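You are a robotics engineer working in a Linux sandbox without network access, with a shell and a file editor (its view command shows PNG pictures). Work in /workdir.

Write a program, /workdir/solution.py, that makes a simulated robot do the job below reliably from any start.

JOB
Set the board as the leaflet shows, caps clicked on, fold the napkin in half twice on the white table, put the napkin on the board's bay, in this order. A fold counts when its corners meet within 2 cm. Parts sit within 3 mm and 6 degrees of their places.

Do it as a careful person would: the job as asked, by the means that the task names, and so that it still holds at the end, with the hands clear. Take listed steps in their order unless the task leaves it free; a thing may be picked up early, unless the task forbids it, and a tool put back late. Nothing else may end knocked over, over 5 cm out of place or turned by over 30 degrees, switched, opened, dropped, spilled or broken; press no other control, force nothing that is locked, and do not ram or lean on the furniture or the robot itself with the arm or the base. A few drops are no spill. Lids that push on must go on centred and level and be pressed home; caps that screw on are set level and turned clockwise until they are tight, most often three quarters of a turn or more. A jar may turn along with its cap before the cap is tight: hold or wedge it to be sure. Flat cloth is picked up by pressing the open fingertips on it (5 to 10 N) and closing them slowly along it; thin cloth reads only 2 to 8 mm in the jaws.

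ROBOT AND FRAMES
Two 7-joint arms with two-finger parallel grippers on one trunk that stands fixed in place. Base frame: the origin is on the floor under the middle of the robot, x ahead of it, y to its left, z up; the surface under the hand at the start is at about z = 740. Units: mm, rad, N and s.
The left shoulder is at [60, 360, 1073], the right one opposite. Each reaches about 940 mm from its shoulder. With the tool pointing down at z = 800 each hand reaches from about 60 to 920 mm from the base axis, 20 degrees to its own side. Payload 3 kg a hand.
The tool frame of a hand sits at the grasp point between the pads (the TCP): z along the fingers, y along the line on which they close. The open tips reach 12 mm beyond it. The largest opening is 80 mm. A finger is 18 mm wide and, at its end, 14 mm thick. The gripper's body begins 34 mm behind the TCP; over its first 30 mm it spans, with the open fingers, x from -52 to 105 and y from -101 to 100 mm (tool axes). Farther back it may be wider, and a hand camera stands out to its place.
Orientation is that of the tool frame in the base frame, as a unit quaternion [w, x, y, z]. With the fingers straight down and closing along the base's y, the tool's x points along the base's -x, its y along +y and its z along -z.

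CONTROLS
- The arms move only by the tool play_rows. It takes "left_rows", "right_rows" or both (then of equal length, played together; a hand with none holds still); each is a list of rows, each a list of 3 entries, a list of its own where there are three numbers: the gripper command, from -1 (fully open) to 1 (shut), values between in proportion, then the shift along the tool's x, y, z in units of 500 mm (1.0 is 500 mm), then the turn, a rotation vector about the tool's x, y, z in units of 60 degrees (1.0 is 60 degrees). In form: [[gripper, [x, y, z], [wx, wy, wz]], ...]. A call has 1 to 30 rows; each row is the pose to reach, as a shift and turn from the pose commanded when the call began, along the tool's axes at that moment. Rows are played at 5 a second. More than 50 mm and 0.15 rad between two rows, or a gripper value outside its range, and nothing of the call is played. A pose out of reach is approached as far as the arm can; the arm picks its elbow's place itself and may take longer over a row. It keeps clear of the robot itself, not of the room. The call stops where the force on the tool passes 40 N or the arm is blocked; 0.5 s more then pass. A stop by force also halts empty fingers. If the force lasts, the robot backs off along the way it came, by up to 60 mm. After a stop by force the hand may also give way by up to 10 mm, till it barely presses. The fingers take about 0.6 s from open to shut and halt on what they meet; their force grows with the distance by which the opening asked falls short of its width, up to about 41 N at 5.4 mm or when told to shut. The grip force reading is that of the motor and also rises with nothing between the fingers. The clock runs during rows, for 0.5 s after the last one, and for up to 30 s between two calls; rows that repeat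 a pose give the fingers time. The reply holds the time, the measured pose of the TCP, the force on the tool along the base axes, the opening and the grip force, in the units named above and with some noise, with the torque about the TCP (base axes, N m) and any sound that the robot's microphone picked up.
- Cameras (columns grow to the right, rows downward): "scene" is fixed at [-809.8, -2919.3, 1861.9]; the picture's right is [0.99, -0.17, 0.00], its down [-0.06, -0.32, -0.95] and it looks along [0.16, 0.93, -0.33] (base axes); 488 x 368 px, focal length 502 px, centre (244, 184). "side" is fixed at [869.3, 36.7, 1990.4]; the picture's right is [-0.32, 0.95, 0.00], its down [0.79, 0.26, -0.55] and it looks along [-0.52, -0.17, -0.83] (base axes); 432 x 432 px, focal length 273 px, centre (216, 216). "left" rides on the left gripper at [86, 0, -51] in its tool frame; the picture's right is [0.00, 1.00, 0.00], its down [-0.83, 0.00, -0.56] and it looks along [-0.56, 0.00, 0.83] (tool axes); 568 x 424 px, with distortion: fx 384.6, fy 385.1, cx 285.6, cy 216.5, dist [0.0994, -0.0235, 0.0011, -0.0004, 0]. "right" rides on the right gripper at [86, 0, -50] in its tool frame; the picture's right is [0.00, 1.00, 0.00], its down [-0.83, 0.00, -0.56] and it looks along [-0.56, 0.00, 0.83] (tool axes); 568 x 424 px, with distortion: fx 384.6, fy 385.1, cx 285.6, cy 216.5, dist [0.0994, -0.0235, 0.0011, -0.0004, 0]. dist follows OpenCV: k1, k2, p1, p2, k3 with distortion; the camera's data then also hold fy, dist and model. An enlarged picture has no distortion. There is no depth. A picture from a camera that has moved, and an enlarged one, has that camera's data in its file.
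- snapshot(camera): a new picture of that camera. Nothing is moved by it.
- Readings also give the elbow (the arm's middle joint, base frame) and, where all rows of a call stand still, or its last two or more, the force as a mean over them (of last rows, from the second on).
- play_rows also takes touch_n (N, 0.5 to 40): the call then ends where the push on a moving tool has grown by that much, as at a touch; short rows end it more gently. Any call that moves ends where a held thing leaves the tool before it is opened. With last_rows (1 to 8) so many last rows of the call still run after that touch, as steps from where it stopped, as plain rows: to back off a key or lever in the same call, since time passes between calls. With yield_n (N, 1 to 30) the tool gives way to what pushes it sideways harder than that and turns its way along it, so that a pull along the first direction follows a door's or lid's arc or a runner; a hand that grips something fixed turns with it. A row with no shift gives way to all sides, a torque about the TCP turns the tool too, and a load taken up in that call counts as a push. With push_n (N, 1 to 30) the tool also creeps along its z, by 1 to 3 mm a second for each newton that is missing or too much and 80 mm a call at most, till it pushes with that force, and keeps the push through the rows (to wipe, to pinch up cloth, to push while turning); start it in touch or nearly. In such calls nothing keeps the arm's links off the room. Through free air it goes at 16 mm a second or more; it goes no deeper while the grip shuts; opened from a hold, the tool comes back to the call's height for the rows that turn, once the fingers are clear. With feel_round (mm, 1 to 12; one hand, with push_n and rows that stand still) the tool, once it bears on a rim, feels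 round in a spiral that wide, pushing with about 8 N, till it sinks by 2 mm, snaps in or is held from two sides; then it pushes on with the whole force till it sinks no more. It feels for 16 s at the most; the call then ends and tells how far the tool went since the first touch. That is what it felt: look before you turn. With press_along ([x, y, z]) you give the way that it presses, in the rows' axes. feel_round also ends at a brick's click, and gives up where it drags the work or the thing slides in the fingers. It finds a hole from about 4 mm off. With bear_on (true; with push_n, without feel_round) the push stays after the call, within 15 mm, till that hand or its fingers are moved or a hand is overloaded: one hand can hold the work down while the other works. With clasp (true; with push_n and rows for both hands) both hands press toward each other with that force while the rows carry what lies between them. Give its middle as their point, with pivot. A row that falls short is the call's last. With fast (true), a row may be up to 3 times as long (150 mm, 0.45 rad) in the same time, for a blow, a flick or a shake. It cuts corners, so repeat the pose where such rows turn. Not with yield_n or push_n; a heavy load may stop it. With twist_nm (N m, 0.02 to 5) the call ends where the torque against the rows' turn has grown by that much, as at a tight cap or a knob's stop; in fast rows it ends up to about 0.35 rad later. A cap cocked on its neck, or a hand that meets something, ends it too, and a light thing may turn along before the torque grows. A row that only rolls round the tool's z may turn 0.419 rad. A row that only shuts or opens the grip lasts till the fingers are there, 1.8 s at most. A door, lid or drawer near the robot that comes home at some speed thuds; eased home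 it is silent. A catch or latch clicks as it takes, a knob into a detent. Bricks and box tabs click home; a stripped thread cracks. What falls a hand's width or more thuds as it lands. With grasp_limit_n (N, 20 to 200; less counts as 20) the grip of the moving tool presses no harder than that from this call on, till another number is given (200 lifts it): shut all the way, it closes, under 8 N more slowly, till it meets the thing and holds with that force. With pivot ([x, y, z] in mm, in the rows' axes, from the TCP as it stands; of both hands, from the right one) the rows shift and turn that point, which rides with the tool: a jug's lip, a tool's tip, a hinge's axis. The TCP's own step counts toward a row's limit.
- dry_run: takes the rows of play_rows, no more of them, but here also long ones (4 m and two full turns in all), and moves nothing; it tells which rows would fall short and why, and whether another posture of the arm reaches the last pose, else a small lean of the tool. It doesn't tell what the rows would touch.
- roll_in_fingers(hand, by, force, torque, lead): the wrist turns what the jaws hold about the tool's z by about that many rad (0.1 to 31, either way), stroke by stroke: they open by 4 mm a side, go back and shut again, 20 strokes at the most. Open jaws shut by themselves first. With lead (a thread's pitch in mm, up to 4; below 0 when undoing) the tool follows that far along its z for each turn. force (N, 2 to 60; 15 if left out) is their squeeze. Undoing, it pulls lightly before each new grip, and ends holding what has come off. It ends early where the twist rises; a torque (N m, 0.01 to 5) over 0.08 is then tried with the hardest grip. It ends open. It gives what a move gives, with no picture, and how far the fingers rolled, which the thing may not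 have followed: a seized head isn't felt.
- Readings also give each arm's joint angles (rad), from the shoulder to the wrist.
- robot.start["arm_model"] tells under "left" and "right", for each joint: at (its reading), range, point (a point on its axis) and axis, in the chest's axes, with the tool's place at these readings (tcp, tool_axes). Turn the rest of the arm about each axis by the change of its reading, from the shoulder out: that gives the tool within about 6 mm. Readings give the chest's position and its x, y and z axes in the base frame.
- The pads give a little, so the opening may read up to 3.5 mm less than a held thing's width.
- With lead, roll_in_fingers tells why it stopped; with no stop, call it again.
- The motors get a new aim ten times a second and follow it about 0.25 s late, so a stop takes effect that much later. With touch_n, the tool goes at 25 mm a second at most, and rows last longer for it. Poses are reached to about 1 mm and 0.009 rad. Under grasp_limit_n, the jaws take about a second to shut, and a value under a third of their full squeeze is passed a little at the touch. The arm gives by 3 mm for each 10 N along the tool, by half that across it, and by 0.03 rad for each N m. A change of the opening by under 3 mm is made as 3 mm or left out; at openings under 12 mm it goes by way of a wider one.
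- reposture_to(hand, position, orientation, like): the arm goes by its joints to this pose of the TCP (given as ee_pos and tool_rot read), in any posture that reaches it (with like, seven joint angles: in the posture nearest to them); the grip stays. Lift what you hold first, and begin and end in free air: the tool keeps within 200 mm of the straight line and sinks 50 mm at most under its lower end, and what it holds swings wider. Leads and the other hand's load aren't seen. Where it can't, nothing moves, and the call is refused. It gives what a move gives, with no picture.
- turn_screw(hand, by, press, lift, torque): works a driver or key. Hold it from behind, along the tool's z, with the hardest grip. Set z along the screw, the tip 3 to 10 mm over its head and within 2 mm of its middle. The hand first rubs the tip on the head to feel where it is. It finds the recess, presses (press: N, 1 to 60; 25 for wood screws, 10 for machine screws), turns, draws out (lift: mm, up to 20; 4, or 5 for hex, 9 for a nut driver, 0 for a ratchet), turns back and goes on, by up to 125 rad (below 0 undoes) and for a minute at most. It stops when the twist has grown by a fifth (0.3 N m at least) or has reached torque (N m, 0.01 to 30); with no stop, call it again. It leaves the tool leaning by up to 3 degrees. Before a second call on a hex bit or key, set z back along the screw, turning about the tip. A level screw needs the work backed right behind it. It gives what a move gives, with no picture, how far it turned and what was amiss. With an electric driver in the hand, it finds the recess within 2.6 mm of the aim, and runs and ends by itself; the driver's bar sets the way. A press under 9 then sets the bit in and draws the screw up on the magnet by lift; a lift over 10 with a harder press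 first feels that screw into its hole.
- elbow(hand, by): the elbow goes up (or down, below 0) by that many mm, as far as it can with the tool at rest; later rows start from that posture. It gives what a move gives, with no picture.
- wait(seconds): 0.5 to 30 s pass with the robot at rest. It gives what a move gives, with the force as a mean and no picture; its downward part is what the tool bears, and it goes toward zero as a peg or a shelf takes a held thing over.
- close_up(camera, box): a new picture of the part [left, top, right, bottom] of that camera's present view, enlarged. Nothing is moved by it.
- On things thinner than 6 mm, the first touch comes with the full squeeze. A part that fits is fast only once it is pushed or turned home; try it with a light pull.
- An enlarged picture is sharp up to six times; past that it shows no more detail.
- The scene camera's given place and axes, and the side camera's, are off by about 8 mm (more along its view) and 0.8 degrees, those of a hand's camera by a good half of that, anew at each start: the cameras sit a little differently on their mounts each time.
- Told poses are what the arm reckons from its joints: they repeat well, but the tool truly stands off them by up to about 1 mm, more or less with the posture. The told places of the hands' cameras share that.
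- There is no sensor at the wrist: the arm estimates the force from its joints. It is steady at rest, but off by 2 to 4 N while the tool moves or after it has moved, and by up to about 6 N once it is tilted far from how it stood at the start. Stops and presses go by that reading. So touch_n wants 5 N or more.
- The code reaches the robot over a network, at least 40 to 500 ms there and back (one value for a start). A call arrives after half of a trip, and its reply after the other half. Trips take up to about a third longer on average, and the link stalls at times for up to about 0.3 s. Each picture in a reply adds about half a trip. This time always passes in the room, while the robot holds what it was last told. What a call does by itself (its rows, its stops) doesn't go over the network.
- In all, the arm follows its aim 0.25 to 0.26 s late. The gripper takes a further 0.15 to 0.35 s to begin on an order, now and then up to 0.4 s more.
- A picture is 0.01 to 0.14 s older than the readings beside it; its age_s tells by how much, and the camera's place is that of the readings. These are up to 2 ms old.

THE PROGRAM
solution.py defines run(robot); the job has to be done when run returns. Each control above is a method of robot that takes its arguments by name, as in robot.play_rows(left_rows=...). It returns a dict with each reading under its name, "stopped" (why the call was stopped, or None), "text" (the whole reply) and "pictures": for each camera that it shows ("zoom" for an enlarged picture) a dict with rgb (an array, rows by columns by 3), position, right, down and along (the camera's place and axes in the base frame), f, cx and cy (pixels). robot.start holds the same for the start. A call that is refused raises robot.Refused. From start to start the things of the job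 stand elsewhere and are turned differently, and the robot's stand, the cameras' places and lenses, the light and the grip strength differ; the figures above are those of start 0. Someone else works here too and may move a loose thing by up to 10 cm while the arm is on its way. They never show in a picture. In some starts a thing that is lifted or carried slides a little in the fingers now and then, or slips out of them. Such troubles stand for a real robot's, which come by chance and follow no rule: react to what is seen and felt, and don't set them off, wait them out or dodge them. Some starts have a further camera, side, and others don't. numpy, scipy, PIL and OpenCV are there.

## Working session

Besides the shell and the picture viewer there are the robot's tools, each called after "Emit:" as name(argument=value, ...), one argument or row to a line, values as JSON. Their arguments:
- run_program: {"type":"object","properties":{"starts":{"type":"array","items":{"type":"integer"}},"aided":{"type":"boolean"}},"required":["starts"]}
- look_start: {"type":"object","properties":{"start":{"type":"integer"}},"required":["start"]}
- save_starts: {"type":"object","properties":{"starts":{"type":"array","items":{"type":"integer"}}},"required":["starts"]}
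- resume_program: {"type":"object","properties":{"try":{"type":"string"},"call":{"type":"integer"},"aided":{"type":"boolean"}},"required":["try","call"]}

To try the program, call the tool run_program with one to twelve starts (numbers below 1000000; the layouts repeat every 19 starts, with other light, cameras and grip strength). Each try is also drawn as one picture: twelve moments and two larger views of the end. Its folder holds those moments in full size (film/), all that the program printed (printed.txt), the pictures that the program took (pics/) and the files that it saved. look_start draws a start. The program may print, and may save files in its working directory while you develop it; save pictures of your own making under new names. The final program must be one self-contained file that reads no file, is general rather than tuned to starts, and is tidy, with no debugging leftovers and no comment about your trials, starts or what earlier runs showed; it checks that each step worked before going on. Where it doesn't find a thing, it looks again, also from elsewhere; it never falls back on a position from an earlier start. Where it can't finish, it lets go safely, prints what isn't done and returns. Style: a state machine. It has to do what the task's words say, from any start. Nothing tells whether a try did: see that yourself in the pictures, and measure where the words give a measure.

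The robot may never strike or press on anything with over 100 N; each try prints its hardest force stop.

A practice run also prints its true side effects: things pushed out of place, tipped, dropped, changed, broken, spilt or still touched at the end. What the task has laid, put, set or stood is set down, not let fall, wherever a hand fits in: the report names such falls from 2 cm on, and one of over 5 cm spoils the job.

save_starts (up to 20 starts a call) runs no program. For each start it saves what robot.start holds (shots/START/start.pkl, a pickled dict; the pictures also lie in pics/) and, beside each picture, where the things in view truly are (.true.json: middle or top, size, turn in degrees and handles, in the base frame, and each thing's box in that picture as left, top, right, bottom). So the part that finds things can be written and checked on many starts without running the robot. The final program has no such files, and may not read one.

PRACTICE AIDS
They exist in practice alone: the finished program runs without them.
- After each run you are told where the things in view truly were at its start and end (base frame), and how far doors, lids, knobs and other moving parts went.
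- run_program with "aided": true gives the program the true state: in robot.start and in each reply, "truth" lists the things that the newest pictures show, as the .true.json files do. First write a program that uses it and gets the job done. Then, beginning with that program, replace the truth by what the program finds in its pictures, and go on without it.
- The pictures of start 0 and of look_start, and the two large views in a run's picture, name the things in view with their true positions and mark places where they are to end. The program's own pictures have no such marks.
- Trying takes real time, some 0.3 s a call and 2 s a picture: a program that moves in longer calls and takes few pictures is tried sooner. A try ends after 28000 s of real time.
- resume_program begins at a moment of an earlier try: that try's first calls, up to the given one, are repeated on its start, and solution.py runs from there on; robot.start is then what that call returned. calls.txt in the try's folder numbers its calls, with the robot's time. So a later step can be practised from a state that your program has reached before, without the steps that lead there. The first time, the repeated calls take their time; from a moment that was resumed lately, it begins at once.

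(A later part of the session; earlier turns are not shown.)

Emit:
run_program(
  starts=[836,838,839,841,843,844,846,850,851,852,853,854],
  aided=true,
)

```text
start 836: the program ran to its end; ended at 832 s after 487 calls; force stops 0; side effects: none; picture: runs/043_start836/film.png
truly, at the start (base frame, mm): small martini glass middle [675.0, 221.0, 796.0], turned 63.0 degrees; copper cup middle [652.0, -4.0, 761.0], turned 176.0 degrees; olive dish middle [451.0, -311.0, 753.0], turned 173.0 degrees; vermouth atomiser middle [384.0, -331.0, 778.0], turned -99.0 degrees; small carafe middle [777.0, -339.0, 784.0], turned -33.0 degrees; carafe stopper middle [765.0, 179.0, 752.0], turned 30.0 degrees; atomiser cap middle [721.0, -190.0, 752.0], turned -12.0 degrees; napkin middle [478.0, 105.0, 740.0], its own corners [[345.0, 241.0, 741.0], [341.0, -19.0, 742.0], [604.0, -26.0, 741.0], [608.0, 234.0, 741.0]], 100% lying open; white table top [675.0, 410.0, 740.0], turned 90.0 degrees; board's bay top [450.0, -160.0, 753.0], turned -90.0 degrees; plum bitters bottle middle [607.0, -495.0, 792.0], turned 12.0 degrees; lemon bitters bottle middle [525.0, -495.0, 792.0], turned 12.0 degrees; orange bitters bottle middle [690.0, -495.0, 792.0], turned 0.0 degrees; martini board middle [515.0, -160.0, 751.0], turned -90.0 degrees; small holder middle [660.0, 104.0, 746.0], turned -90.0 degrees; bitters caddy middle [615.0, -680.0, 764.0], turned -90.0 degrees
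truly, at the end (base frame, mm): small martini glass middle [640.0, -96.0, 809.0], turned 37.0 degrees; copper cup middle [640.0, -221.0, 774.0], turned 144.0 degrees; olive dish middle [581.0, -154.0, 766.0], turned 137.0 degrees; vermouth atomiser middle [574.0, -234.0, 791.0], turned -63.0 degrees; small carafe middle [639.0, -221.0, 801.0], turned -20.0 degrees; atomiser cap middle [574.0, -234.0, 823.0], turned -20.0 degrees; napkin middle [461.0, -163.0, 758.0], its own corners [[466.0, -77.0, 763.0], [478.0, -78.0, 754.0], [475.0, -80.0, 755.0], [485.0, -80.0, 755.0]], 27% lying open; white table top [675.0, 410.0, 740.0], turned 90.0 degrees; board's bay top [450.0, -160.0, 753.0], turned -90.0 degrees; green dasher middle [464.0, -570.0, 772.0], turned 90.0 degrees; purple dasher middle [464.0, -620.0, 772.0], turned 90.0 degrees; red dust cap middle [412.0, -570.0, 757.0], turned 90.0 degrees; orange dasher middle [464.0, -520.0, 772.0], turned 90.0 degrees; yellow dust cap middle [412.0, -620.0, 757.0], turned 90.0 degrees; blue dust cap middle [412.0, -520.0, 757.0], turned 90.0 degrees; lemon bitters bottle middle [525.0, -495.0, 792.0], turned 12.0 degrees
grasp: the cap is not under the fingers
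The board is set and the napkin lies in its bay.

start 838: the program ran to its end; ended at 694 s after 361 calls; force stops 0; side effects: none; picture: runs/043_start838/film.png
truly, at the start (base frame, mm): small martini glass middle [785.0, 134.0, 796.0], turned -175.0 degrees; copper cup middle [778.0, -26.0, 761.0], turned 86.0 degrees; olive dish middle [707.0, -414.0, 753.0], turned -30.0 degrees; vermouth atomiser middle [626.0, -387.0, 778.0], turned -37.0 degrees; small carafe middle [775.0, -312.0, 784.0], turned -162.0 degrees; carafe stopper middle [762.0, -199.0, 752.0], turned -86.0 degrees; atomiser cap middle [632.0, -71.0, 752.0], turned -122.0 degrees; napkin middle [508.0, 109.0, 740.0], its own corners [[383.0, 253.0, 741.0], [364.0, -6.0, 742.0], [626.0, -30.0, 741.0], [645.0, 230.0, 741.0]], 100% lying open; white table top [725.0, 360.0, 740.0], turned 90.0 degrees; board's bay top [500.0, -210.0, 753.0], turned -90.0 degrees; martini board middle [565.0, -210.0, 751.0], turned -90.0 degrees; lemon bitters bottle middle [575.0, -545.0, 792.0], turned 12.0 degrees; small holder middle [710.0, 54.0, 746.0], turned -90.0 degrees; plum bitters bottle middle [657.0, -545.0, 792.0], turned 12.0 degrees; orange bitters bottle middle [740.0, -545.0, 792.0], turned 0.0 degrees; leaflet middle [926.0, -186.0, 873.0], turned -89.0 degrees
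truly, at the end (base frame, mm): small martini glass middle [689.0, -144.0, 809.0], turned 164.0 degrees; copper cup middle [690.0, -271.0, 774.0], turned 69.0 degrees; olive dish middle [631.0, -205.0, 766.0], turned 25.0 degrees; vermouth atomiser middle [624.0, -284.0, 791.0], turned -62.0 degrees; small carafe middle [691.0, -272.0, 801.0], turned -159.0 degrees; atomiser cap middle [624.0, -284.0, 823.0], turned 164.0 degrees; napkin middle [473.0, -212.0, 758.0], its own corners [[437.0, -131.0, 761.0], [442.0, -135.0, 754.0], [439.0, -138.0, 755.0], [449.0, -127.0, 754.0]], 26% lying open; white table top [725.0, 360.0, 740.0], turned 90.0 degrees; board's bay top [500.0, -210.0, 753.0], turned -90.0 degrees; blue dust cap middle [462.0, -570.0, 757.0], turned 90.0 degrees; red dust cap middle [462.0, -620.0, 757.0], turned 90.0 degrees; orange dasher middle [514.0, -570.0, 772.0], turned 90.0 degrees; green dasher middle [514.0, -620.0, 772.0], turned 90.0 degrees; yellow dust cap middle [462.0, -670.0, 757.0], turned 90.0 degrees; purple dasher middle [514.0, -670.0, 772.0], turned 90.0 degrees; lemon bitters bottle middle [575.0, -545.0, 792.0], turned 12.0 degrees
The board is set and the napkin lies in its bay.

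start 839: the program ran to its end; ended at 319 s after 187 calls; force stops 0; side effects: none; picture: runs/043_start839/film.png
truly, at the start (base frame, mm): small martini glass middle [855.0, 405.0, 796.0], turned -81.0 degrees; copper cup middle [835.0, 103.0, 761.0], turned 161.0 degrees; olive dish middle [632.0, -213.0, 753.0], turned -172.0 degrees; vermouth atomiser middle [541.0, -228.0, 778.0], turned -148.0 degrees; small carafe middle [847.0, -214.0, 784.0], turned 24.0 degrees; carafe stopper middle [716.0, 207.0, 753.0], turned -82.0 degrees; atomiser cap middle [866.0, -131.0, 752.0], turned -118.0 degrees; napkin middle [628.0, 205.0, 740.0], its own corners [[495.0, 341.0, 741.0], [491.0, 81.0, 742.0], [754.0, 74.0, 741.0], [758.0, 334.0, 741.0]], 100% lying open; white table top [825.0, 510.0, 740.0], turned 90.0 degrees; board's bay top [600.0, -60.0, 753.0], turned -90.0 degrees; lemon bitters bottle middle [675.0, -395.0, 792.0], turned 12.0 degrees; martini board middle [665.0, -60.0, 751.0], turned -90.0 degrees; orange dasher middle [614.0, -420.0, 772.0], turned 90.0 degrees; plum bitters bottle middle [757.0, -395.0, 792.0], turned 12.0 degrees; blue dust cap middle [562.0, -420.0, 757.0], turned 90.0 degrees; green dasher middle [614.0, -470.0, 772.0], turned 90.0 degrees
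truly, at the end (base frame, mm): small martini glass middle [855.0, 405.0, 796.0], turned -81.0 degrees; copper cup middle [790.0, -122.0, 774.0], turned 117.0 degrees; olive dish middle [632.0, -213.0, 753.0], turned -172.0 degrees; vermouth atomiser middle [541.0, -228.0, 778.0], turned -148.0 degrees; small carafe middle [841.0, -217.0, 761.0], turned 44.0 degrees; atomiser cap middle [630.0, -49.0, 765.0], turned -136.0 degrees; napkin middle [628.0, 205.0, 740.0], its own corners [[495.0, 341.0, 741.0], [491.0, 81.0, 742.0], [754.0, 74.0, 741.0], [758.0, 334.0, 741.0]], 100% lying open; white table top [825.0, 510.0, 740.0], turned 90.0 degrees; board's bay top [600.0, -60.0, 753.0], turned -90.0 degrees; purple dust cap middle [562.0, -570.0, 757.0], turned 90.0 degrees; orange dust cap middle [562.0, -620.0, 757.0], turned 90.0 degrees; yellow dust cap middle [562.0, -520.0, 757.0], turned 90.0 degrees; red dust cap middle [562.0, -470.0, 757.0], turned 90.0 degrees; red dasher middle [614.0, -570.0, 772.0], turned 90.0 degrees; blue dasher middle [614.0, -620.0, 772.0], turned 90.0 degrees; dasher holder middle [588.0, -545.0, 747.0], turned -90.0 degrees
carry: it slipped out of the fingers
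approach: the right hand cannot reach its goal
approach: the right hand cannot reach its goal
approach: the right hand cannot reach its goal
approach: the right hand cannot reach its goal
approach: the right hand cannot reach its goal
approach: the right hand cannot reach its goal
finish: the right hand cannot reach its goal
finish: the right hand cannot reach its goal
finish: the right hand cannot reach its goal
finish: the right hand cannot reach its goal
finish: the right hand cannot reach its goal
finish: the right hand cannot reach its goal
finish: the right hand cannot reach its goal
Not done: carafe, stopper, glass, dish, atomiser, cap, napkin.

start 841: the program ran to its end; ended at 865 s after 434 calls; force stops 0; side effects: none; picture: runs/043_start841/film.png
truly, at the start (base frame, mm): small martini glass middle [817.0, 171.0, 796.0], turned 115.0 degrees; copper cup middle [769.0, -1.0, 761.0], turned -139.0 degrees; olive dish middle [547.0, -333.0, 753.0], turned -118.0 degrees; vermouth atomiser middle [438.0, -355.0, 778.0], turned -178.0 degrees; small carafe middle [777.0, -99.0, 784.0], turned 155.0 degrees; carafe stopper middle [727.0, 289.0, 752.0], turned 71.0 degrees; atomiser cap middle [782.0, 162.0, 752.0], turned 30.0 degrees; napkin middle [517.0, 113.0, 740.0], its own corners [[362.0, 224.0, 741.0], [402.0, -32.0, 742.0], [662.0, 5.0, 741.0], [622.0, 262.0, 741.0]], 100% lying open; white table top [725.0, 410.0, 740.0], turned 90.0 degrees; board's bay top [500.0, -160.0, 753.0], turned -90.0 degrees; martini board middle [565.0, -160.0, 751.0], turned -90.0 degrees; small holder middle [717.0, 124.0, 746.0], turned -83.0 degrees; lemon bitters bottle middle [575.0, -495.0, 792.0], turned 12.0 degrees; green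 t-shirt middle [554.0, 601.0, 753.0], its own corners (two of the hem, then the upper outer ends) [[749.0, 376.0, 742.0], [749.0, 796.0, 741.0], [429.0, 855.0, 752.0], [444.0, 368.0, 776.0]], the middle of its top edge [417.0, 611.0, 743.0], 45% lying open; plum bitters bottle middle [657.0, -495.0, 792.0], turned 12.0 degrees
truly, at the end (base frame, mm): small martini glass middle [690.0, -95.0, 809.0], turned 93.0 degrees; copper cup middle [690.0, -221.0, 774.0], turned -169.0 degrees; olive dish middle [631.0, -155.0, 766.0], turned -101.0 degrees; vermouth atomiser middle [624.0, -234.0, 791.0], turned -130.0 degrees; small carafe middle [691.0, -222.0, 801.0], turned 147.0 degrees; atomiser cap middle [624.0, -234.0, 823.0], turned 133.0 degrees; napkin middle [504.0, -158.0, 757.0], its own corners [[512.0, -72.0, 757.0], [513.0, -67.0, 754.0], [513.0, -77.0, 755.0], [521.0, -74.0, 755.0]], 27% lying open; white table top [725.0, 410.0, 740.0], turned 90.0 degrees; board's bay top [500.0, -160.0, 753.0], turned -90.0 degrees; red dust cap middle [462.0, -570.0, 757.0], turned 90.0 degrees; yellow dust cap middle [462.0, -620.0, 757.0], turned 90.0 degrees; green dasher middle [514.0, -570.0, 772.0], turned 90.0 degrees; blue dust cap middle [462.0, -520.0, 757.0], turned 90.0 degrees; purple dasher middle [514.0, -620.0, 772.0], turned 90.0 degrees; orange dasher middle [514.0, -520.0, 772.0], turned 90.0 degrees; purple dust cap middle [462.0, -670.0, 757.0], turned 90.0 degrees
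The board is set and the napkin lies in its bay.

start 843: the program ran to its end; ended at 1083 s after 482 calls; force stops 0; side effects: none; picture: runs/043_start843/film.png
truly, at the start (base frame, mm): small martini glass middle [716.0, 170.0, 796.0], turned 74.0 degrees; copper cup middle [680.0, 8.0, 761.0], turned 87.0 degrees; olive dish middle [425.0, -388.0, 753.0], turned -1.0 degrees; vermouth atomiser middle [556.0, -375.0, 778.0], turned 139.0 degrees; small carafe middle [633.0, -383.0, 784.0], turned -142.0 degrees; atomiser cap middle [588.0, 165.0, 750.0], turned -163.0 degrees; napkin middle [406.0, 65.0, 740.0], its own corners [[285.0, 212.0, 741.0], [259.0, -47.0, 742.0], [520.0, -76.0, 741.0], [546.0, 182.0, 741.0]], 100% lying open; white table top [625.0, 360.0, 740.0], turned 90.0 degrees; board's bay top [400.0, -210.0, 753.0], turned -90.0 degrees; small holder middle [603.0, 88.0, 746.0], turned -77.0 degrees; martini board middle [465.0, -210.0, 751.0], turned -90.0 degrees; leaflet middle [841.0, -189.0, 873.0], turned -93.0 degrees; plum bitters bottle middle [557.0, -545.0, 792.0], turned 12.0 degrees; lemon bitters bottle middle [475.0, -545.0, 792.0], turned 12.0 degrees; orange bitters bottle middle [640.0, -545.0, 792.0], turned 0.0 degrees
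truly, at the end (base frame, mm): small martini glass middle [759.0, 196.0, 767.0], turned 63.0 degrees; copper cup middle [590.0, -272.0, 774.0], turned 111.0 degrees; olive dish middle [425.0, -388.0, 753.0], turned -1.0 degrees; vermouth atomiser middle [556.0, -375.0, 778.0], turned 139.0 degrees; small carafe middle [591.0, -272.0, 801.0], turned -130.0 degrees; atomiser cap middle [588.0, 165.0, 750.0], turned -163.0 degrees; napkin middle [406.0, 65.0, 740.0], its own corners [[285.0, 212.0, 741.0], [259.0, -47.0, 742.0], [520.0, -76.0, 741.0], [546.0, 182.0, 741.0]], 100% lying open; white table top [625.0, 360.0, 740.0], turned 90.0 degrees; board's bay top [400.0, -210.0, 753.0], turned -90.0 degrees; lemon bitters bottle middle [475.0, -545.0, 792.0], turned 12.0 degrees; orange dasher middle [414.0, -570.0, 772.0], turned 90.0 degrees; green dasher middle [414.0, -620.0, 772.0], turned 90.0 degrees; blue dust cap middle [362.0, -570.0, 757.0], turned 90.0 degrees; purple dasher middle [414.0, -670.0, 772.0], turned 90.0 degrees; green t-shirt middle [454.0, 551.0, 753.0], its own corners (two of the hem, then the upper outer ends) [[648.0, 326.0, 742.0], [649.0, 746.0, 741.0], [329.0, 805.0, 752.0], [344.0, 318.0, 776.0]], the middle of its top edge [317.0, 562.0, 743.0], 45% lying open; red dust cap middle [362.0, -620.0, 757.0], turned 90.0 degrees
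set_down: the glass does not go into its place
align: the glass has turned in the fingers
examine: the glass is not where it was seen
examine: the glass is not where it was seen
examine: the glass is not where it was seen
examine: the glass is not where it was seen
grasp: the fingers missed the glass
grasp: the fingers missed the glass
grasp: the fingers missed the glass
examine: the glass is not where it was seen
examine: the glass is not where it was seen
Not done: glass, dish, atomiser, cap, napkin.

start 844: the program ran to its end; ended at 643 s after 378 calls; force stops 0; side effects: none; picture: runs/043_start844/film.png
truly, at the start (base frame, mm): small martini glass middle [673.0, 282.0, 796.0], turned 179.0 degrees; copper cup middle [767.0, 4.0, 761.0], turned 90.0 degrees; olive dish middle [890.0, -330.0, 753.0], turned -113.0 degrees; vermouth atomiser middle [630.0, -324.0, 778.0], turned 69.0 degrees; small carafe middle [568.0, -312.0, 784.0], turned 20.0 degrees; carafe stopper middle [671.0, 9.0, 753.0], turned -179.0 degrees; atomiser cap middle [844.0, 197.0, 752.0], turned -22.0 degrees; napkin middle [578.0, 105.0, 740.0], its own corners [[445.0, 241.0, 741.0], [441.0, -19.0, 742.0], [704.0, -26.0, 741.0], [708.0, 234.0, 741.0]], 100% lying open; white table top [775.0, 410.0, 740.0], turned 90.0 degrees; board's bay top [550.0, -160.0, 753.0], turned -90.0 degrees; martini board middle [615.0, -160.0, 751.0], turned -90.0 degrees; small holder middle [760.0, 104.0, 746.0], turned -90.0 degrees; lemon bitters bottle middle [625.0, -495.0, 792.0], turned 12.0 degrees; orange dasher middle [564.0, -520.0, 772.0], turned 90.0 degrees; plum bitters bottle middle [707.0, -495.0, 792.0], turned 12.0 degrees
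truly, at the end (base frame, mm): small martini glass middle [739.0, -95.0, 809.0], turned 152.0 degrees; copper cup middle [741.0, -221.0, 774.0], turned 140.0 degrees; olive dish middle [680.0, -154.0, 766.0], turned -160.0 degrees; vermouth atomiser middle [673.0, -233.0, 791.0], turned 37.0 degrees; small carafe middle [741.0, -220.0, 801.0], turned 25.0 degrees; atomiser cap middle [673.0, -233.0, 823.0], turned -55.0 degrees; napkin middle [540.0, -155.0, 757.0], its own corners [[530.0, -67.0, 764.0], [533.0, -70.0, 754.0], [529.0, -75.0, 754.0], [539.0, -68.0, 754.0]], 26% lying open; white table top [775.0, 410.0, 740.0], turned 90.0 degrees; board's bay top [550.0, -160.0, 753.0], turned -90.0 degrees; red dust cap middle [512.0, -570.0, 757.0], turned 90.0 degrees; yellow dust cap middle [512.0, -620.0, 757.0], turned 90.0 degrees; blue dust cap middle [512.0, -520.0, 757.0], turned 90.0 degrees; purple dust cap middle [512.0, -670.0, 757.0], turned 90.0 degrees; green dasher middle [564.0, -570.0, 772.0], turned 90.0 degrees; purple dasher middle [564.0, -620.0, 772.0], turned 90.0 degrees; orange dasher middle [564.0, -520.0, 772.0], turned 90.0 degrees
The board is set and the napkin lies in its bay.

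start 846: the program ran to its end; ended at 660 s after 389 calls; force stops 0; side effects: none; picture: runs/043_start846/film.png
truly, at the start (base frame, mm): small martini glass middle [777.0, 265.0, 796.0], turned -62.0 degrees; copper cup middle [772.0, -3.0, 761.0], turned 90.0 degrees; olive dish middle [559.0, -376.0, 753.0], turned -140.0 degrees; vermouth atomiser middle [779.0, -314.0, 778.0], turned -68.0 degrees; small carafe middle [703.0, -343.0, 784.0], turned -47.0 degrees; carafe stopper middle [820.0, 55.0, 752.0], turned 27.0 degrees; atomiser cap middle [630.0, -24.0, 752.0], turned 112.0 degrees; napkin middle [581.0, 178.0, 740.0], its own corners [[454.0, 320.0, 741.0], [438.0, 61.0, 742.0], [700.0, 41.0, 741.0], [716.0, 300.0, 741.0]], 100% lying open; white table top [775.0, 410.0, 740.0], turned 90.0 degrees; board's bay top [550.0, -160.0, 753.0], turned -90.0 degrees; martini board middle [615.0, -160.0, 751.0], turned -90.0 degrees; small holder middle [760.0, 104.0, 746.0], turned -90.0 degrees; lemon bitters bottle middle [625.0, -495.0, 792.0], turned 12.0 degrees; plum bitters bottle middle [707.0, -495.0, 792.0], turned 12.0 degrees; orange bitters bottle middle [790.0, -495.0, 792.0], turned 0.0 degrees
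truly, at the end (base frame, mm): small martini glass middle [740.0, -95.0, 809.0], turned -88.0 degrees; copper cup middle [740.0, -221.0, 774.0], turned 20.0 degrees; olive dish middle [681.0, -156.0, 766.0], turned -70.0 degrees; vermouth atomiser middle [674.0, -234.0, 791.0], turned -85.0 degrees; small carafe middle [740.0, -222.0, 801.0], turned -40.0 degrees; atomiser cap middle [674.0, -234.0, 824.0], turned 28.0 degrees; napkin middle [538.0, -156.0, 757.0], its own corners [[519.0, -70.0, 757.0], [525.0, -67.0, 754.0], [520.0, -78.0, 755.0], [530.0, -71.0, 755.0]], 28% lying open; white table top [775.0, 410.0, 740.0], turned 90.0 degrees; board's bay top [550.0, -160.0, 753.0], turned -90.0 degrees; red dust cap middle [512.0, -570.0, 757.0], turned 90.0 degrees; yellow dust cap middle [512.0, -620.0, 757.0], turned 90.0 degrees; blue dust cap middle [512.0, -520.0, 757.0], turned 90.0 degrees; purple dust cap middle [512.0, -670.0, 757.0], turned 90.0 degrees; green dasher middle [564.0, -570.0, 772.0], turned 90.0 degrees; purple dasher middle [564.0, -620.0, 772.0], turned 90.0 degrees; orange dasher middle [564.0, -520.0, 772.0], turned 90.0 degrees
pinch_corner: the fingers did not take the corner cleanly
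The board is set and the napkin lies in its bay.

start 850: the program ran to its end; ended at 645 s after 390 calls; force stops 0; side effects: none; picture: runs/043_start850/film.png
truly, at the start (base frame, mm): small martini glass middle [802.0, 279.0, 796.0], turned -32.0 degrees; copper cup middle [676.0, 400.0, 761.0], turned 44.0 degrees; olive dish middle [590.0, -276.0, 753.0], turned -87.0 degrees; vermouth atomiser middle [513.0, -299.0, 778.0], turned 52.0 degrees; small carafe middle [731.0, -273.0, 784.0], turned 60.0 degrees; carafe stopper middle [743.0, 54.0, 752.0], turned 101.0 degrees; atomiser cap middle [608.0, 111.0, 753.0], turned -43.0 degrees; napkin middle [528.0, 155.0, 740.0], its own corners [[395.0, 291.0, 741.0], [391.0, 31.0, 742.0], [654.0, 24.0, 741.0], [658.0, 284.0, 741.0]], 100% lying open; white table top [725.0, 460.0, 740.0], turned 90.0 degrees; board's bay top [500.0, -110.0, 753.0], turned -90.0 degrees; lemon bitters bottle middle [575.0, -445.0, 792.0], turned 12.0 degrees; martini board middle [565.0, -110.0, 751.0], turned -90.0 degrees; plum bitters bottle middle [657.0, -445.0, 792.0], turned 12.0 degrees; orange bitters bottle middle [740.0, -445.0, 792.0], turned 0.0 degrees; small holder middle [710.0, 154.0, 746.0], turned -90.0 degrees; dasher holder middle [488.0, -595.0, 747.0], turned -90.0 degrees
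truly, at the end (base frame, mm): small martini glass middle [689.0, -45.0, 809.0], turned -59.0 degrees; copper cup middle [690.0, -171.0, 774.0], turned -89.0 degrees; olive dish middle [631.0, -105.0, 766.0], turned -67.0 degrees; vermouth atomiser middle [624.0, -183.0, 791.0], turned 91.0 degrees; small carafe middle [689.0, -171.0, 801.0], turned 70.0 degrees; atomiser cap middle [624.0, -183.0, 824.0], turned -54.0 degrees; napkin middle [470.0, -109.0, 758.0], its own corners [[436.0, -28.0, 760.0], [438.0, -35.0, 754.0], [436.0, -37.0, 755.0], [446.0, -23.0, 754.0]], 27% lying open; white table top [725.0, 460.0, 740.0], turned 90.0 degrees; board's bay top [500.0, -110.0, 753.0], turned -90.0 degrees; yellow dust cap middle [462.0, -570.0, 757.0], turned 90.0 degrees; purple dust cap middle [462.0, -620.0, 757.0], turned 90.0 degrees; purple dasher middle [514.0, -570.0, 772.0], turned 90.0 degrees; red dust cap middle [462.0, -520.0, 757.0], turned 90.0 degrees; red dasher middle [514.0, -620.0, 772.0], turned 90.0 degrees; green dasher middle [514.0, -520.0, 772.0], turned 90.0 degrees; orange dust cap middle [462.0, -670.0, 757.0], turned 90.0 degrees
The board is set and the napkin lies in its bay.

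start 851: the program ran to its end; ended at 658 s after 374 calls; force stops 0; side effects: none; picture: runs/043_start851/film.png
truly, at the start (base frame, mm): small martini glass middle [805.0, 214.0, 796.0], turned -99.0 degrees; copper cup middle [682.0, 279.0, 761.0], turned -130.0 degrees; olive dish middle [631.0, -314.0, 753.0], turned 82.0 degrees; vermouth atomiser middle [446.0, -314.0, 778.0], turned -17.0 degrees; small carafe middle [789.0, -329.0, 784.0], turned 131.0 degrees; carafe stopper middle [757.0, 6.0, 752.0], turned -134.0 degrees; atomiser cap middle [707.0, 86.0, 753.0], turned 8.0 degrees; napkin middle [578.0, 105.0, 740.0], its own corners [[445.0, 241.0, 741.0], [441.0, -19.0, 742.0], [704.0, -26.0, 741.0], [708.0, 234.0, 741.0]], 100% lying open; white table top [775.0, 410.0, 740.0], turned 90.0 degrees; board's bay top [550.0, -160.0, 753.0], turned -90.0 degrees; lemon bitters bottle middle [625.0, -495.0, 792.0], turned 12.0 degrees; orange dasher middle [564.0, -520.0, 772.0], turned 90.0 degrees; martini board middle [615.0, -160.0, 751.0], turned -90.0 degrees; blue dust cap middle [512.0, -520.0, 757.0], turned 90.0 degrees; plum bitters bottle middle [707.0, -495.0, 792.0], turned 12.0 degrees; green dasher middle [564.0, -570.0, 772.0], turned 90.0 degrees
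truly, at the end (base frame, mm): small martini glass middle [740.0, -95.0, 809.0], turned -121.0 degrees; copper cup middle [741.0, -222.0, 774.0], turned 172.0 degrees; olive dish middle [681.0, -155.0, 766.0], turned 51.0 degrees; vermouth atomiser middle [673.0, -233.0, 791.0], turned 23.0 degrees; small carafe middle [741.0, -222.0, 801.0], turned 140.0 degrees; carafe stopper middle [741.0, -222.0, 846.0], turned -152.0 degrees; atomiser cap middle [673.0, -233.0, 823.0], turned -4.0 degrees; napkin middle [516.0, -161.0, 758.0], its own corners [[482.0, -79.0, 759.0], [479.0, -85.0, 754.0], [478.0, -88.0, 755.0], [491.0, -77.0, 754.0]], 26% lying open; white table top [775.0, 410.0, 740.0], turned 90.0 degrees; board's bay top [550.0, -160.0, 753.0], turned -90.0 degrees; red dust cap middle [512.0, -570.0, 757.0], turned 90.0 degrees; yellow dust cap middle [512.0, -620.0, 757.0], turned 90.0 degrees; blue dust cap middle [512.0, -520.0, 757.0], turned 90.0 degrees; purple dust cap middle [512.0, -670.0, 757.0], turned 90.0 degrees; green dasher middle [564.0, -570.0, 772.0], turned 90.0 degrees; purple dasher middle [564.0, -620.0, 772.0], turned 90.0 degrees
The board is set and the napkin lies in its bay.

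start 852: the program ran to its end; ended at 1252 s after 565 calls; force stops 0; side effects: none; picture: runs/043_start852/film.png
truly, at the start (base frame, mm): small martini glass middle [696.0, 199.0, 796.0], turned 175.0 degrees; copper cup middle [587.0, -7.0, 761.0], turned 92.0 degrees; olive dish middle [484.0, -321.0, 753.0], turned -49.0 degrees; vermouth atomiser middle [308.0, -356.0, 778.0], turned -62.0 degrees; small carafe middle [618.0, -333.0, 784.0], turned -51.0 degrees; napkin middle [428.0, 105.0, 740.0], its own corners [[295.0, 241.0, 741.0], [291.0, -19.0, 742.0], [554.0, -26.0, 741.0], [558.0, 234.0, 741.0]], 100% lying open; white table top [625.0, 410.0, 740.0], turned 90.0 degrees; board's bay top [400.0, -160.0, 753.0], turned -90.0 degrees; small holder middle [610.0, 104.0, 746.0], turned -90.0 degrees; martini board middle [465.0, -160.0, 751.0], turned -90.0 degrees; lemon bitters bottle middle [475.0, -495.0, 792.0], turned 12.0 degrees; plum bitters bottle middle [557.0, -495.0, 792.0], turned 12.0 degrees; orange bitters bottle middle [640.0, -495.0, 792.0], turned 0.0 degrees; leaflet middle [768.0, -132.0, 873.0], turned -92.0 degrees
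truly, at the end (base frame, mm): small martini glass middle [590.0, -95.0, 809.0], turned 148.0 degrees; copper cup middle [590.0, -222.0, 774.0], turned 88.0 degrees; olive dish middle [530.0, -155.0, 766.0], turned -51.0 degrees; vermouth atomiser middle [308.0, -356.0, 778.0], turned -62.0 degrees; small carafe middle [590.0, -222.0, 801.0], turned -40.0 degrees; atomiser cap middle [530.0, 204.0, 753.0], turned -122.0 degrees; napkin middle [428.0, 105.0, 740.0], its own corners [[295.0, 241.0, 741.0], [291.0, -19.0, 742.0], [554.0, -26.0, 741.0], [558.0, 234.0, 741.0]], 100% lying open; white table top [625.0, 410.0, 740.0], turned 90.0 degrees; board's bay top [400.0, -160.0, 753.0], turned -90.0 degrees; green dasher middle [414.0, -570.0, 772.0], turned 90.0 degrees; purple dasher middle [414.0, -620.0, 772.0], turned 90.0 degrees; lemon bitters bottle middle [475.0, -495.0, 792.0], turned 12.0 degrees; orange dasher middle [414.0, -520.0, 772.0], turned 90.0 degrees; red dust cap middle [362.0, -570.0, 757.0], turned 90.0 degrees; red dasher middle [414.0, -670.0, 772.0], turned 90.0 degrees; yellow dust cap middle [362.0, -620.0, 757.0], turned 90.0 degrees
find_board: the board is not to be seen
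approach: the atomiser is not where it was seen
search: the atomiser is nowhere to be seen
search: the atomiser is nowhere to be seen
search: the atomiser is nowhere to be seen
search: the atomiser is nowhere to be seen
search: the atomiser is nowhere to be seen
search: the atomiser is nowhere to be seen
Not done: atomiser, cap, napkin.

start 853: the program ran to its end; ended at 675 s after 408 calls; force stops 0; side effects: none; picture: runs/043_start853/film.png
truly, at the start (base frame, mm): small martini glass middle [758.0, 89.0, 796.0], turned 47.0 degrees; copper cup middle [646.0, 294.0, 761.0], turned 114.0 degrees; olive dish middle [359.0, -368.0, 753.0], turned 112.0 degrees; vermouth atomiser middle [708.0, -419.0, 778.0], turned 26.0 degrees; small carafe middle [433.0, -362.0, 784.0], turned 0.0 degrees; carafe stopper middle [641.0, 171.0, 752.0], turned 93.0 degrees; atomiser cap middle [642.0, 218.0, 752.0], turned 118.0 degrees; napkin middle [462.0, 66.0, 740.0], its own corners [[313.0, 185.0, 741.0], [340.0, -73.0, 742.0], [601.0, -50.0, 741.0], [575.0, 209.0, 741.0]], 100% lying open; white table top [675.0, 360.0, 740.0], turned 90.0 degrees; board's bay top [450.0, -210.0, 753.0], turned -90.0 degrees; martini board middle [515.0, -210.0, 751.0], turned -90.0 degrees; lemon bitters bottle middle [525.0, -545.0, 792.0], turned 12.0 degrees; plum bitters bottle middle [607.0, -545.0, 792.0], turned 12.0 degrees; orange bitters bottle middle [690.0, -545.0, 792.0], turned 0.0 degrees; small holder middle [660.0, 54.0, 746.0], turned -90.0 degrees
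truly, at the end (base frame, mm): small martini glass middle [640.0, -145.0, 809.0], turned 28.0 degrees; copper cup middle [640.0, -272.0, 774.0], turned 135.0 degrees; olive dish middle [581.0, -205.0, 766.0], turned 177.0 degrees; vermouth atomiser middle [574.0, -284.0, 791.0], turned 50.0 degrees; small carafe middle [641.0, -270.0, 801.0], turned 10.0 degrees; napkin middle [419.0, -209.0, 757.0], its own corners [[388.0, -126.0, 759.0], [389.0, -128.0, 754.0], [388.0, -134.0, 755.0], [396.0, -125.0, 754.0]], 26% lying open; white table top [675.0, 360.0, 740.0], turned 90.0 degrees; board's bay top [450.0, -210.0, 753.0], turned -90.0 degrees; orange dasher middle [464.0, -570.0, 772.0], turned 90.0 degrees; green dasher middle [464.0, -620.0, 772.0], turned 90.0 degrees; blue dust cap middle [412.0, -570.0, 757.0], turned 90.0 degrees; lemon bitters bottle middle [525.0, -545.0, 792.0], turned 12.0 degrees; red dust cap middle [412.0, -620.0, 757.0], turned 90.0 degrees; purple dasher middle [464.0, -670.0, 772.0], turned 90.0 degrees; yellow dust cap middle [412.0, -670.0, 757.0], turned 90.0 degrees; green t-shirt middle [504.0, 551.0, 753.0], its own corners (two of the hem, then the upper outer ends) [[699.0, 326.0, 742.0], [699.0, 746.0, 741.0], [379.0, 805.0, 752.0], [394.0, 318.0, 776.0]], the middle of its top edge [367.0, 561.0, 743.0], 45% lying open
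The board is set and the napkin lies in its bay.

start 854: the program ran to its end; ended at 641 s after 348 calls; force stops 0; side effects: none; picture: runs/043_start854/film.png
truly, at the start (base frame, mm): small martini glass middle [757.0, 372.0, 796.0], turned 76.0 degrees; copper cup middle [750.0, 109.0, 761.0], turned 95.0 degrees; olive dish middle [524.0, -258.0, 753.0], turned 114.0 degrees; vermouth atomiser middle [830.0, -224.0, 778.0], turned -42.0 degrees; small carafe middle [685.0, -211.0, 784.0], turned -136.0 degrees; carafe stopper middle [667.0, 71.0, 752.0], turned 81.0 degrees; atomiser cap middle [837.0, 261.0, 752.0], turned 7.0 degrees; napkin middle [572.0, 264.0, 740.0], its own corners [[426.0, 386.0, 741.0], [448.0, 127.0, 742.0], [710.0, 146.0, 741.0], [688.0, 405.0, 741.0]], 100% lying open; white table top [775.0, 510.0, 740.0], turned 90.0 degrees; board's bay top [550.0, -60.0, 753.0], turned -90.0 degrees; martini board middle [615.0, -60.0, 751.0], turned -90.0 degrees; small holder middle [760.0, 204.0, 746.0], turned -90.0 degrees; lemon bitters bottle middle [625.0, -395.0, 792.0], turned 12.0 degrees; plum bitters bottle middle [707.0, -395.0, 792.0], turned 12.0 degrees; orange dasher middle [564.0, -420.0, 772.0], turned 90.0 degrees; orange bitters bottle middle [790.0, -395.0, 792.0], turned 0.0 degrees
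truly, at the end (base frame, mm): small martini glass middle [741.0, 5.0, 809.0], turned 47.0 degrees; copper cup middle [740.0, -122.0, 774.0], turned 60.0 degrees; olive dish middle [681.0, -55.0, 766.0], turned 72.0 degrees; vermouth atomiser middle [673.0, -133.0, 791.0], turned -2.0 degrees; small carafe middle [740.0, -123.0, 801.0], turned -129.0 degrees; atomiser cap middle [673.0, -133.0, 823.0], turned -25.0 degrees; napkin middle [516.0, -63.0, 758.0], its own corners [[475.0, 15.0, 761.0], [476.0, 12.0, 754.0], [476.0, 6.0, 755.0], [486.0, 19.0, 754.0]], 27% lying open; white table top [775.0, 510.0, 740.0], turned 90.0 degrees; board's bay top [550.0, -60.0, 753.0], turned -90.0 degrees; purple dust cap middle [512.0, -570.0, 757.0], turned 90.0 degrees; orange dust cap middle [512.0, -620.0, 757.0], turned 90.0 degrees; yellow dust cap middle [512.0, -520.0, 757.0], turned 90.0 degrees; red dasher middle [564.0, -570.0, 772.0], turned 90.0 degrees; blue dasher middle [564.0, -620.0, 772.0], turned 90.0 degrees; purple dasher middle [564.0, -520.0, 772.0], turned 90.0 degrees; red dust cap middle [512.0, -470.0, 757.0], turned 90.0 degrees
The board is set and the napkin lies in its bay.
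```

```bash
cd /workdir; python cs.py 043 -v
```

```text
836 L0 {over=4,mode=full} FAIL(the cap is not under the fingers') () w=[2.0,2.4] firs:6 w=5.8 seco:12[-11,-4 -7,0 -8,-8] turn:11[5,-1 4,-4 11,0] w=7.1 pinc:14[-3,2 4,-4 10,1] !L lift:14[-3,2 3,-4 10,0] down:14[-3,2 3,-4 10,0] drag:14[-3,2 3,-4 10,0] w=7.8 pinc:15[-4,3 4,-3 10,1] !L lift:18[-7,2 4,-2 10,1] down:21[-10,1 3,3 9,1] drag:20[-9,3 3,2 10,0]
838 L2 {over=7,mode=full} w=[2.4,2.4] firs:3 w=5.8 seco:14[-6,-9 -2,0 -6,-13] turn:14[6,4 2,-1 14,5] w=6.2 pinc:15[4,7 3,-1 13,8] !L lift:14[0,8 3,0 10,11] down:14[-2,7 2,4 9,11] drag:14[-2,7 3,3 10,11]
839 L3 {over=4,roll=1.2,mode=full} FAIL(it slipped out of the fingers')) FAIL(the right hand cannot reach its goal) FAIL(the right hand cannot reach its goal) FAIL(the right hand cannot reach its goal) FAIL(the right hand cannot reach its goal) FAIL(the right hand cannot reach its goal) FAIL(the right hand cannot reach its goal) FAIL(the right hand cannot reach its goal)
841 L5 {over=7,roll=1.2,mode=full} w=[2.4,2.2] firs:4 w=5.4 seco:9[-3,-1 -4,2 -4,-7] turn:9[0,0 1,-5 7,2] w=6.6 pinc:11[-2,2 2,-4 8,3] !L lift:10[-1,3 2,-3 8,2] down:11[-2,5 0,11 8,3] drag:10[-1,5 0,10 8,3]
843 L7 {over=4,mode=full} FAIL(the glass does not go into its place) FAIL(the glass has turned in the fingers') FAIL(the glass is not where it was seen')) FAIL(the glass is not where it was seen')) FAIL(the glass is not where it was seen')) FAIL(the glass is not where it was seen')) FAIL(the fingers missed the glass') (arra) FAIL(the fingers missed the glass') (arra) FAIL(the fingers missed the glass') (arra) FAIL(the glass is not where it was seen')) FAIL(the glass is not where it was seen'))
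844 L8 {over=7,mode=full} w=[2.4,2.4] firs:4 w=5.2 seco:13[-9,-10 -4,0 -6,-12] turn:12[6,4 2,-3 11,5] w=5.6 pinc:13[4,6 2,-3 12,5] lift:12[3,7 2,-2 11,6] down:12[2,7 5,6 10,6] drag:13[1,8 4,5 10,7]
846 L10 {over=4,roll=1.2,mode=full} w=[2.3,2.3] firs:3 w=5.5 seco:11[-1,-3 -3,0 -5,-10] turn:12[0,3 2,-1 10,4] !L X(11.0,) reco:12[-1,5 2,-1 9,5] w=7.5 pinc:11[0,6 2,-1 9,5] !L lift:13[-3,6 3,0 8,7] down:12[-1,7 5,11 10,7] drag:12[-1,8 5,11 10,7]
850 L14 {over=7,roll=1.2,mode=full} w=[2.4,2.4] firs:4 w=4.3 !L seco:17[-3,-9 -4,0 -5,-17] turn:17[8,5 3,-3 16,8] !L w=5.9 pinc:16[6,6 3,-1 13,10] lift:18[5,8 3,1 13,13] down:17[3,7 2,3 12,13] drag:17[0,9 2,2 10,14]
851 L15 {over=4,mode=full} w=[2.4,1.9] firs:3 w=5.3 seco:17[-5,-11 -2,0 -8,-15] turn:16[9,5 1,-1 16,5] w=6.2 pinc:17[9,7 2,-1 16,6] !L lift:17[7,9 2,0 14,11] down:17[4,10 0,3 13,12] drag:17[4,9 1,3 13,11]
852 L16 {over=7,mode=full} FAIL(the board is not to be seen')) FAIL(the atomiser is nowhere to be seen')) FAIL(the atomiser is nowhere to be seen')) FAIL(the atomiser is nowhere to be seen')) FAIL(the atomiser is nowhere to be seen')) FAIL(the atomiser is nowhere to be seen')) FAIL(the atomiser is nowhere to be seen'))
853 L17 {over=4,roll=1.2,mode=full} w=[2.5,2.2] firs:3 w=5.5 seco:11[-2,-7 -3,0 -4,-11] turn:10[4,4 2,-1 9,5] !L w=5.5 pinc:11[3,7 3,-1 9,7] lift:11[3,6 2,-1 9,7] down:12[0,7 1,5 8,9] drag:12[0,8 1,6 8,9]
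854 L18 {over=7,roll=1.2,mode=full} w=[2.2,2.2] firs:3 w=5.1 seco:14[0,-6 -3,1 -7,-13] turn:14[3,6 2,-2 14,5] !L w=5.8 pinc:16[1,10 2,1 12,12] lift:17[0,10 2,2 12,13] down:16[-1,8 0,6 10,13] drag:16[-1,9 0,6 10,13]
```

```bash
cd /workdir; grep -n -E "STATE|NOTE|FAIL|>|STOP|dry" runs/043_start839/log.txt | sed -n '/carry carafe/,$p' | cut -c1-260 | head -40; echo; grep -n -E "STATE|NOTE|FAIL|>|STOP" runs/043_start843/log.txt | sed -n '/approach glass/,$p' | cut -c1-330 | grep -v "push on a moving" | head -64
```

```text
197:STATE carry carafe t=252 real=366
199:  t=255.7 [9]  r [790.4, -120.6, 897.7] F=[0.3, -1.0, 0.8] T=[-0.06, -0.21, -0.15] w=0.0 gf=20.1 STOP stopped in row 8 (right hand): the held thing left the tool; the commanded pose is now the measured one
200:FAIL carry Dropped('it slipped out of the fingers') 
201:STATE recover carafe t=256 real=375
204:STATE choose carafe t=259 real=378
205:STATE search carafe t=259 real=378
212:NOTE search carafe 0.25 [843.44, -216.81, 760.3] [0.7, -0.71, 0.0]
213:STATE examine carafe t=267 real=397
220:NOTE examine carafe 0.2 [842.16, -216.78, 760.3] [0.71, -0.7, 0.0] 0.12 [818.59, -181.85, 760.3] [0.16, -0.99, 0.0] 0.11 [820.55, -181.83, 760.3] [-0.44, 0.9, 0.0]
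221:STATE choose carafe t=282 real=425
222:NOTE carafe right [ 866.5 -240.6  760.3  135.6  -35. ] [531.2 -67.7 773.3  31.8 -35. ] False 111
224:     > right hand out of reach, approached as far as the arm can: row 14 (row 14: the arm is stretched; short by 12.0 mm and 0.0 rad)
225:STATE recover carafe t=295 real=441
226:STATE choose carafe t=295 real=441
227:NOTE carafe right [ 866.5 -240.6  760.3  135.6  -35. ] [531.2 -67.7 773.3  31.8 -35. ] False 111
229:     > right hand out of reach, approached as far as the arm can: row 2 (row 2: the arm is stretched; short by 12.0 mm and 0.0 rad)
230:STATE recover carafe t=297 real=446
231:STATE choose carafe t=297 real=446
232:NOTE carafe right [ 866.5 -240.6  760.3  135.6  -35. ] [531.2 -67.7 773.3  31.8 -35. ] False 111
234:     > right hand out of reach, approached as far as the arm can: row 2 (row 2: the arm is stretched; short by 12.0 mm and 0.0 rad)
235:STATE recover carafe t=300 real=451
236:STATE choose carafe t=300 real=451
237:NOTE carafe right [ 866.5 -240.6  760.3  135.6  -35. ] [531.2 -67.7 773.3  31.8 -35. ] False 111
239:     > right hand out of reach, approached as far as the arm can: row 2 (row 2: the arm is stretched; short by 12.0 mm and 0.0 rad)
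240:STATE recover carafe t=302 real=455
241:STATE choose carafe t=302 real=455
242:NOTE carafe right [ 866.5 -240.6  760.3  135.6  -35. ] [531.2 -67.7 773.3  31.8 -35. ] False 111
244:     > right hand out of reach, approached as far as the arm can: row 2 (row 2: the arm is stretched; short by 12.0 mm and 0.0 rad)
245:STATE recover carafe t=305 real=460
246:STATE choose carafe t=305 real=460
247:NOTE carafe right [ 866.5 -240.6  760.3  135.6  -35. ] [531.2 -67.7 773.3  31.8 -35. ] False 111
249:     > right hand out of reach, approached as far as the arm can: row 2 (row 2: the arm is stretched; short by 11.0 mm and 0.0 rad)
250:STATE recover carafe t=307 real=464
251:STATE finish carafe t=307 real=464
253:     > right hand out of reach, approached as far as the arm can: row 1 (row 1: the arm is stretched; short by 12.0 mm and 0.0 rad)
254:FAIL finish Failed('the right hand cannot reach its goal') 
255:STATE recover carafe t=308 real=466
256:STATE finish carafe t=308 real=466
258:     > right hand out of reach, approached as far as the arm can: row 1 (row 1: the arm is stretched; short by 20.0 mm and 0.0 rad)
259:FAIL finish Failed('the right hand cannot reach its goal') 
```

```bash
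cd /workdir; grep -n -E "STATE|NOTE|FAIL|>|STOP|SHOT" runs/043_start843/log.txt | sed -n '/choose stopper/,$p' | sed -n '/NOTE glass/,$p' | cut -c1-330 | sed 's/STOP stopped.*push on a moving.*/TOUCH/' | head -75
```

```text
202:NOTE glass left [717.1 171.  838.  -16.    0. ] [ 590.  -142.7  851.   -43.5    0. ] True 0
205:  SHOT 34 left choose [716.0, 170.0, 796.0] tilt 0
207:STATE grasp glass t=258 real=356
209:  SHOT 35 left grasp [716.0, 170.0, 796.0] tilt 0
212:NOTE grasp glass [-0.15, 0.15, 0.0] 0.47
213:STATE carry glass t=264 real=363
216:STATE align glass t=270 real=375
218:  SHOT 36 left align [576.0, -125.0, 823.0] tilt 24
219:NOTE align glass [1.0, -1.36, -0.34] 0.62 drop 17 firm [-0.21, -0.34, -17.04] 0.16 loose [-1.69, -0.27, -16.89] 0.41 0.2
220:STATE set_down glass t=271 real=381
226:  t=278.6 [17] {'touch_n': 5.5} l [592.8, -146.9, 880.3] F=[0.8, -2.2, 1.8] T=[0.11, 0.17, 0.19] w=57.1 gf=24.8 STOP stopped in row 3 (left hand): the force on the tool changed by as much as was asked; the commanded pose now lies on the row's line, as far along as the tool got
227:  SHOT 37 left set_down [579.0, -128.0, 822.0] tilt 25
229:NOTE set_down glass [0.16, -1.31, 12.9] short 29.8 0.18 0.18 [0.1, 0.09, 0.14, 0.15, 0.14, 0.13, 0.12, 0.17, 0.17, 0.17, 0.17, 0.19, 0.18]
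230:STATE align glass t=280 real=400
232:  SHOT 38 left align [579.0, -127.0, 839.0] tilt 25
233:NOTE align glass [0.4, 0.16, 0.11] 0.59 drop 0 firm [0.03, 0.26, 0.02] 0.04 loose [4.27, 0.03, -0.49] -2.12 0.14
234:STATE set_down glass t=281 real=404
235:  t=284.0 [4] {'touch_n': 7} l [592.6, -145.7, 880.1] F=[0.7, -0.5, 0.9] T=[-0.06, -0.04, 0.05] w=57.1 gf=24.8 STOP stopped in row 4 (left hand): the force on the tool changed by as much as was asked; the commanded pose now lies on the row's line, as far along as the tool got
236:  SHOT 39 left set_down [577.0, -126.0, 823.0] tilt 27
238:NOTE set_down glass [1.01, -1.35, 29.04] short 29.67 0.14 0.14 [0.07, 0.12, 0.15, 0.16, 0.15, 0.13, 0.13, 0.12, 0.16, 0.17, 0.15, 0.15, 0.15]
239:STATE align glass t=285 real=412
241:  SHOT 40 left align [577.0, -126.0, 824.0] tilt 27
242:NOTE align glass [-0.41, -0.04, -0.05] 0.65 drop 17 firm [-0.14, 0.12, -17.01] 0.17 loose [-1.8, 0.12, -16.97] 0.69 0.2
243:STATE set_down glass t=286 real=416
249:  t=293.8 [17] {'touch_n': 5.5} l [591.1, -145.1, 880.5] F=[0.7, -1.3, 1.4] T=[-0.08, -0.1, 0.04] w=57.1 gf=25.3 STOP stopped in row 3 (left hand): the force on the tool changed by as much as was asked; the commanded pose now lies on the row's line, as far along as the tool got
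250:  SHOT 41 left set_down [577.0, -126.0, 823.0] tilt 26
252:NOTE set_down glass [-0.45, -0.19, 12.97] short 30.0 0.15 0.16 [0.11, 0.11, 0.14, 0.16, 0.15, 0.14, 0.12, 0.18, 0.2, 0.19, 0.15, 0.17, 0.16, 0.16]
253:STATE align glass t=296 real=433
255:  SHOT 42 left align [577.0, -125.0, 840.0] tilt 26
256:NOTE align glass [0.09, 0.1, -0.0] 0.62 drop 22 firm [-0.05, -0.16, -22.0] 0.1 loose [-9.71, -0.01, -23.26] 4.32 0.18
257:STATE set_down glass t=296 real=437
261:  t=302.4 [20] {'touch_n': 5.5} l [592.7, -146.5, 880.1] F=[0.3, -0.2, 0.6] T=[-0.02, 0.11, 0.27] w=57.1 gf=24.7 STOP stopped in row 6 (left hand): the force on the tool changed by as much as was asked; the commanded pose now lies on the row's line, as far along as the tool got
262:  SHOT 43 left set_down [582.0, -130.0, 821.0] tilt 22
264:NOTE set_down glass [0.3, -1.14, 5.98] short 29.89 0.19 0.22 [0.05, 0.08, 0.1, 0.09, 0.14, 0.14, 0.12, 0.13, 0.2, 0.23, 0.23, 0.22, 0.2]
265:STATE align glass t=304 real=451
267:  SHOT 44 left align [582.0, -129.0, 845.0] tilt 22
268:NOTE align glass [-0.08, -0.17, 0.05] 0.63 drop 7 firm [0.02, 0.3, -6.98] 0.11 loose [-3.0, -0.1, -7.26] 1.67 0.14
269:STATE set_down glass t=306 real=455
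271:  t=309.3 [2] {'touch_n': 7} l [593.1, -145.4, 880.4] F=[-0.1, 0.0, 1.4] T=[-0.11, -0.11, 0.05] w=57.1 gf=24.9 STOP stopped in row 2 (left hand): the force on the tool changed by as much as was asked; the commanded pose now lies on the row's line, as far along as the tool got
272:  SHOT 45 left set_down [580.0, -127.0, 823.0] tilt 25
274:NOTE set_down glass [0.98, -0.25, 22.84] short 29.93 0.17 0.18 [0.07, 0.12, 0.14, 0.15, 0.15, 0.13, 0.12, 0.14, 0.19, 0.2, 0.17, 0.18, 0.17]
275:STATE align glass t=311 real=465
277:  SHOT 46 left align [580.0, -126.0, 830.0] tilt 25
278:NOTE align glass [0.04, -0.19, -0.05] 0.61 drop 22 firm [0.03, -0.51, -22.01] 0.1 loose [-8.62, -1.07, -21.75] 3.85 0.24
279:STATE set_down glass t=312 real=469
283:  t=317.7 [19] {'touch_n': 5.5} l [593.5, -147.4, 879.8] F=[2.4, 0.2, 0.4] T=[-0.17, 0.2, -0.12] w=57.1 gf=24.8 STOP stopped in row 6 (left hand): the force on the tool changed by as much as was asked; the commanded pose now lies on the row's line, as far along as the tool got
284:  SHOT 47 left set_down [581.0, -130.0, 822.0] tilt 24
286:FAIL set_down Failed('the glass does not go into its place') (array([ 0.1, -2.1,  7.4]), 'short', np.float64(29.47039775736505), 0.18676015094408469, 0.22928228156811353, [0.05948484900189131, 0.11485280050356945, 0.10744236594193295, 0.13888451949163788, 0.1455758914601734, 0.14127404853664677, 0.11161532879244622, 0.150807
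287:STATE recover glass t=320 real=484
288:STATE put_back glass t=320 real=484
289:STATE carry glass t=320 real=484
292:STATE align glass t=326 real=496
294:  SHOT 48 left align [702.0, 182.0, 822.0] tilt 23
295:FAIL align Failed('the glass has turned in the fingers') (array([0., 0., 0.]), np.float64(0.0), 'drop', np.int64(0), 'firm', array([-0. ,  0.1, -0. ]), 0.03245540375459428, 'loose', array([ 2.7, -0.3, -0.4]), np.float64(-1.707479290282184), 0.08546066662863044)
296:STATE recover glass t=327 real=500
297:STATE put_back glass t=327 real=500
298:  t=329.8 [24] {'touch_n': 6} l [721.1, 171.2, 860.3] F=[-0.2, -0.2, -0.4] T=[0.04, -0.21, 0.03] w=57.1 gf=25.2 STOP stopped in row 7 (left hand): the force on the tool changed by as much as was asked; the commanded pose now lies on the row's line, as far along as the tool got
301:STATE choose glass t=333 real=508
302:STATE search glass t=333 real=508
305:  SHOT 49 left search [759.0, 196.0, 767.0] tilt 90
308:  SHOT 50 left search [759.0, 196.0, 767.0] tilt 90
311:  SHOT 51 left search [759.0, 196.0, 767.0] tilt 90
314:  SHOT 52 left search [759.0, 196.0, 767.0] tilt 90
315:NOTE search glass 0.29 [491.92, 160.17, 769.0] [1.0, -0.07, 0.0]
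316:STATE examine glass t=360 real=558
320:  SHOT 53 right examine [759.0, 196.0, 767.0] tilt 90
323:  SHOT 54 right examine [759.0, 196.0, 767.0] tilt 90
324:FAIL examine Failed('the glass is not where it was seen') (np.float64(0.13845497013419544), array([491.1, 129.1, 769. ]), array([0., 1., 0.]), np.float64(0.13178454234923892), array([430.2, 135.2, 769. ]), array([0.2, 1. , 0. ]), np.float64(0.12709116765749606), array([554.7,  95.5, 769. ]), array([-0., -1.,  0.]))
325:STATE recover glass t=384 real=601
326:STATE choose glass t=384 real=601
327:STATE search glass t=384 real=601
331:  SHOT 55 left search [759.0, 196.0, 767.0] tilt 90
334:  SHOT 56 left search [759.0, 196.0, 767.0] tilt 90
337:  SHOT 57 left search [759.0, 196.0, 767.0] tilt 90
340:  SHOT 58 left search [759.0, 196.0, 767.0] tilt 90
```

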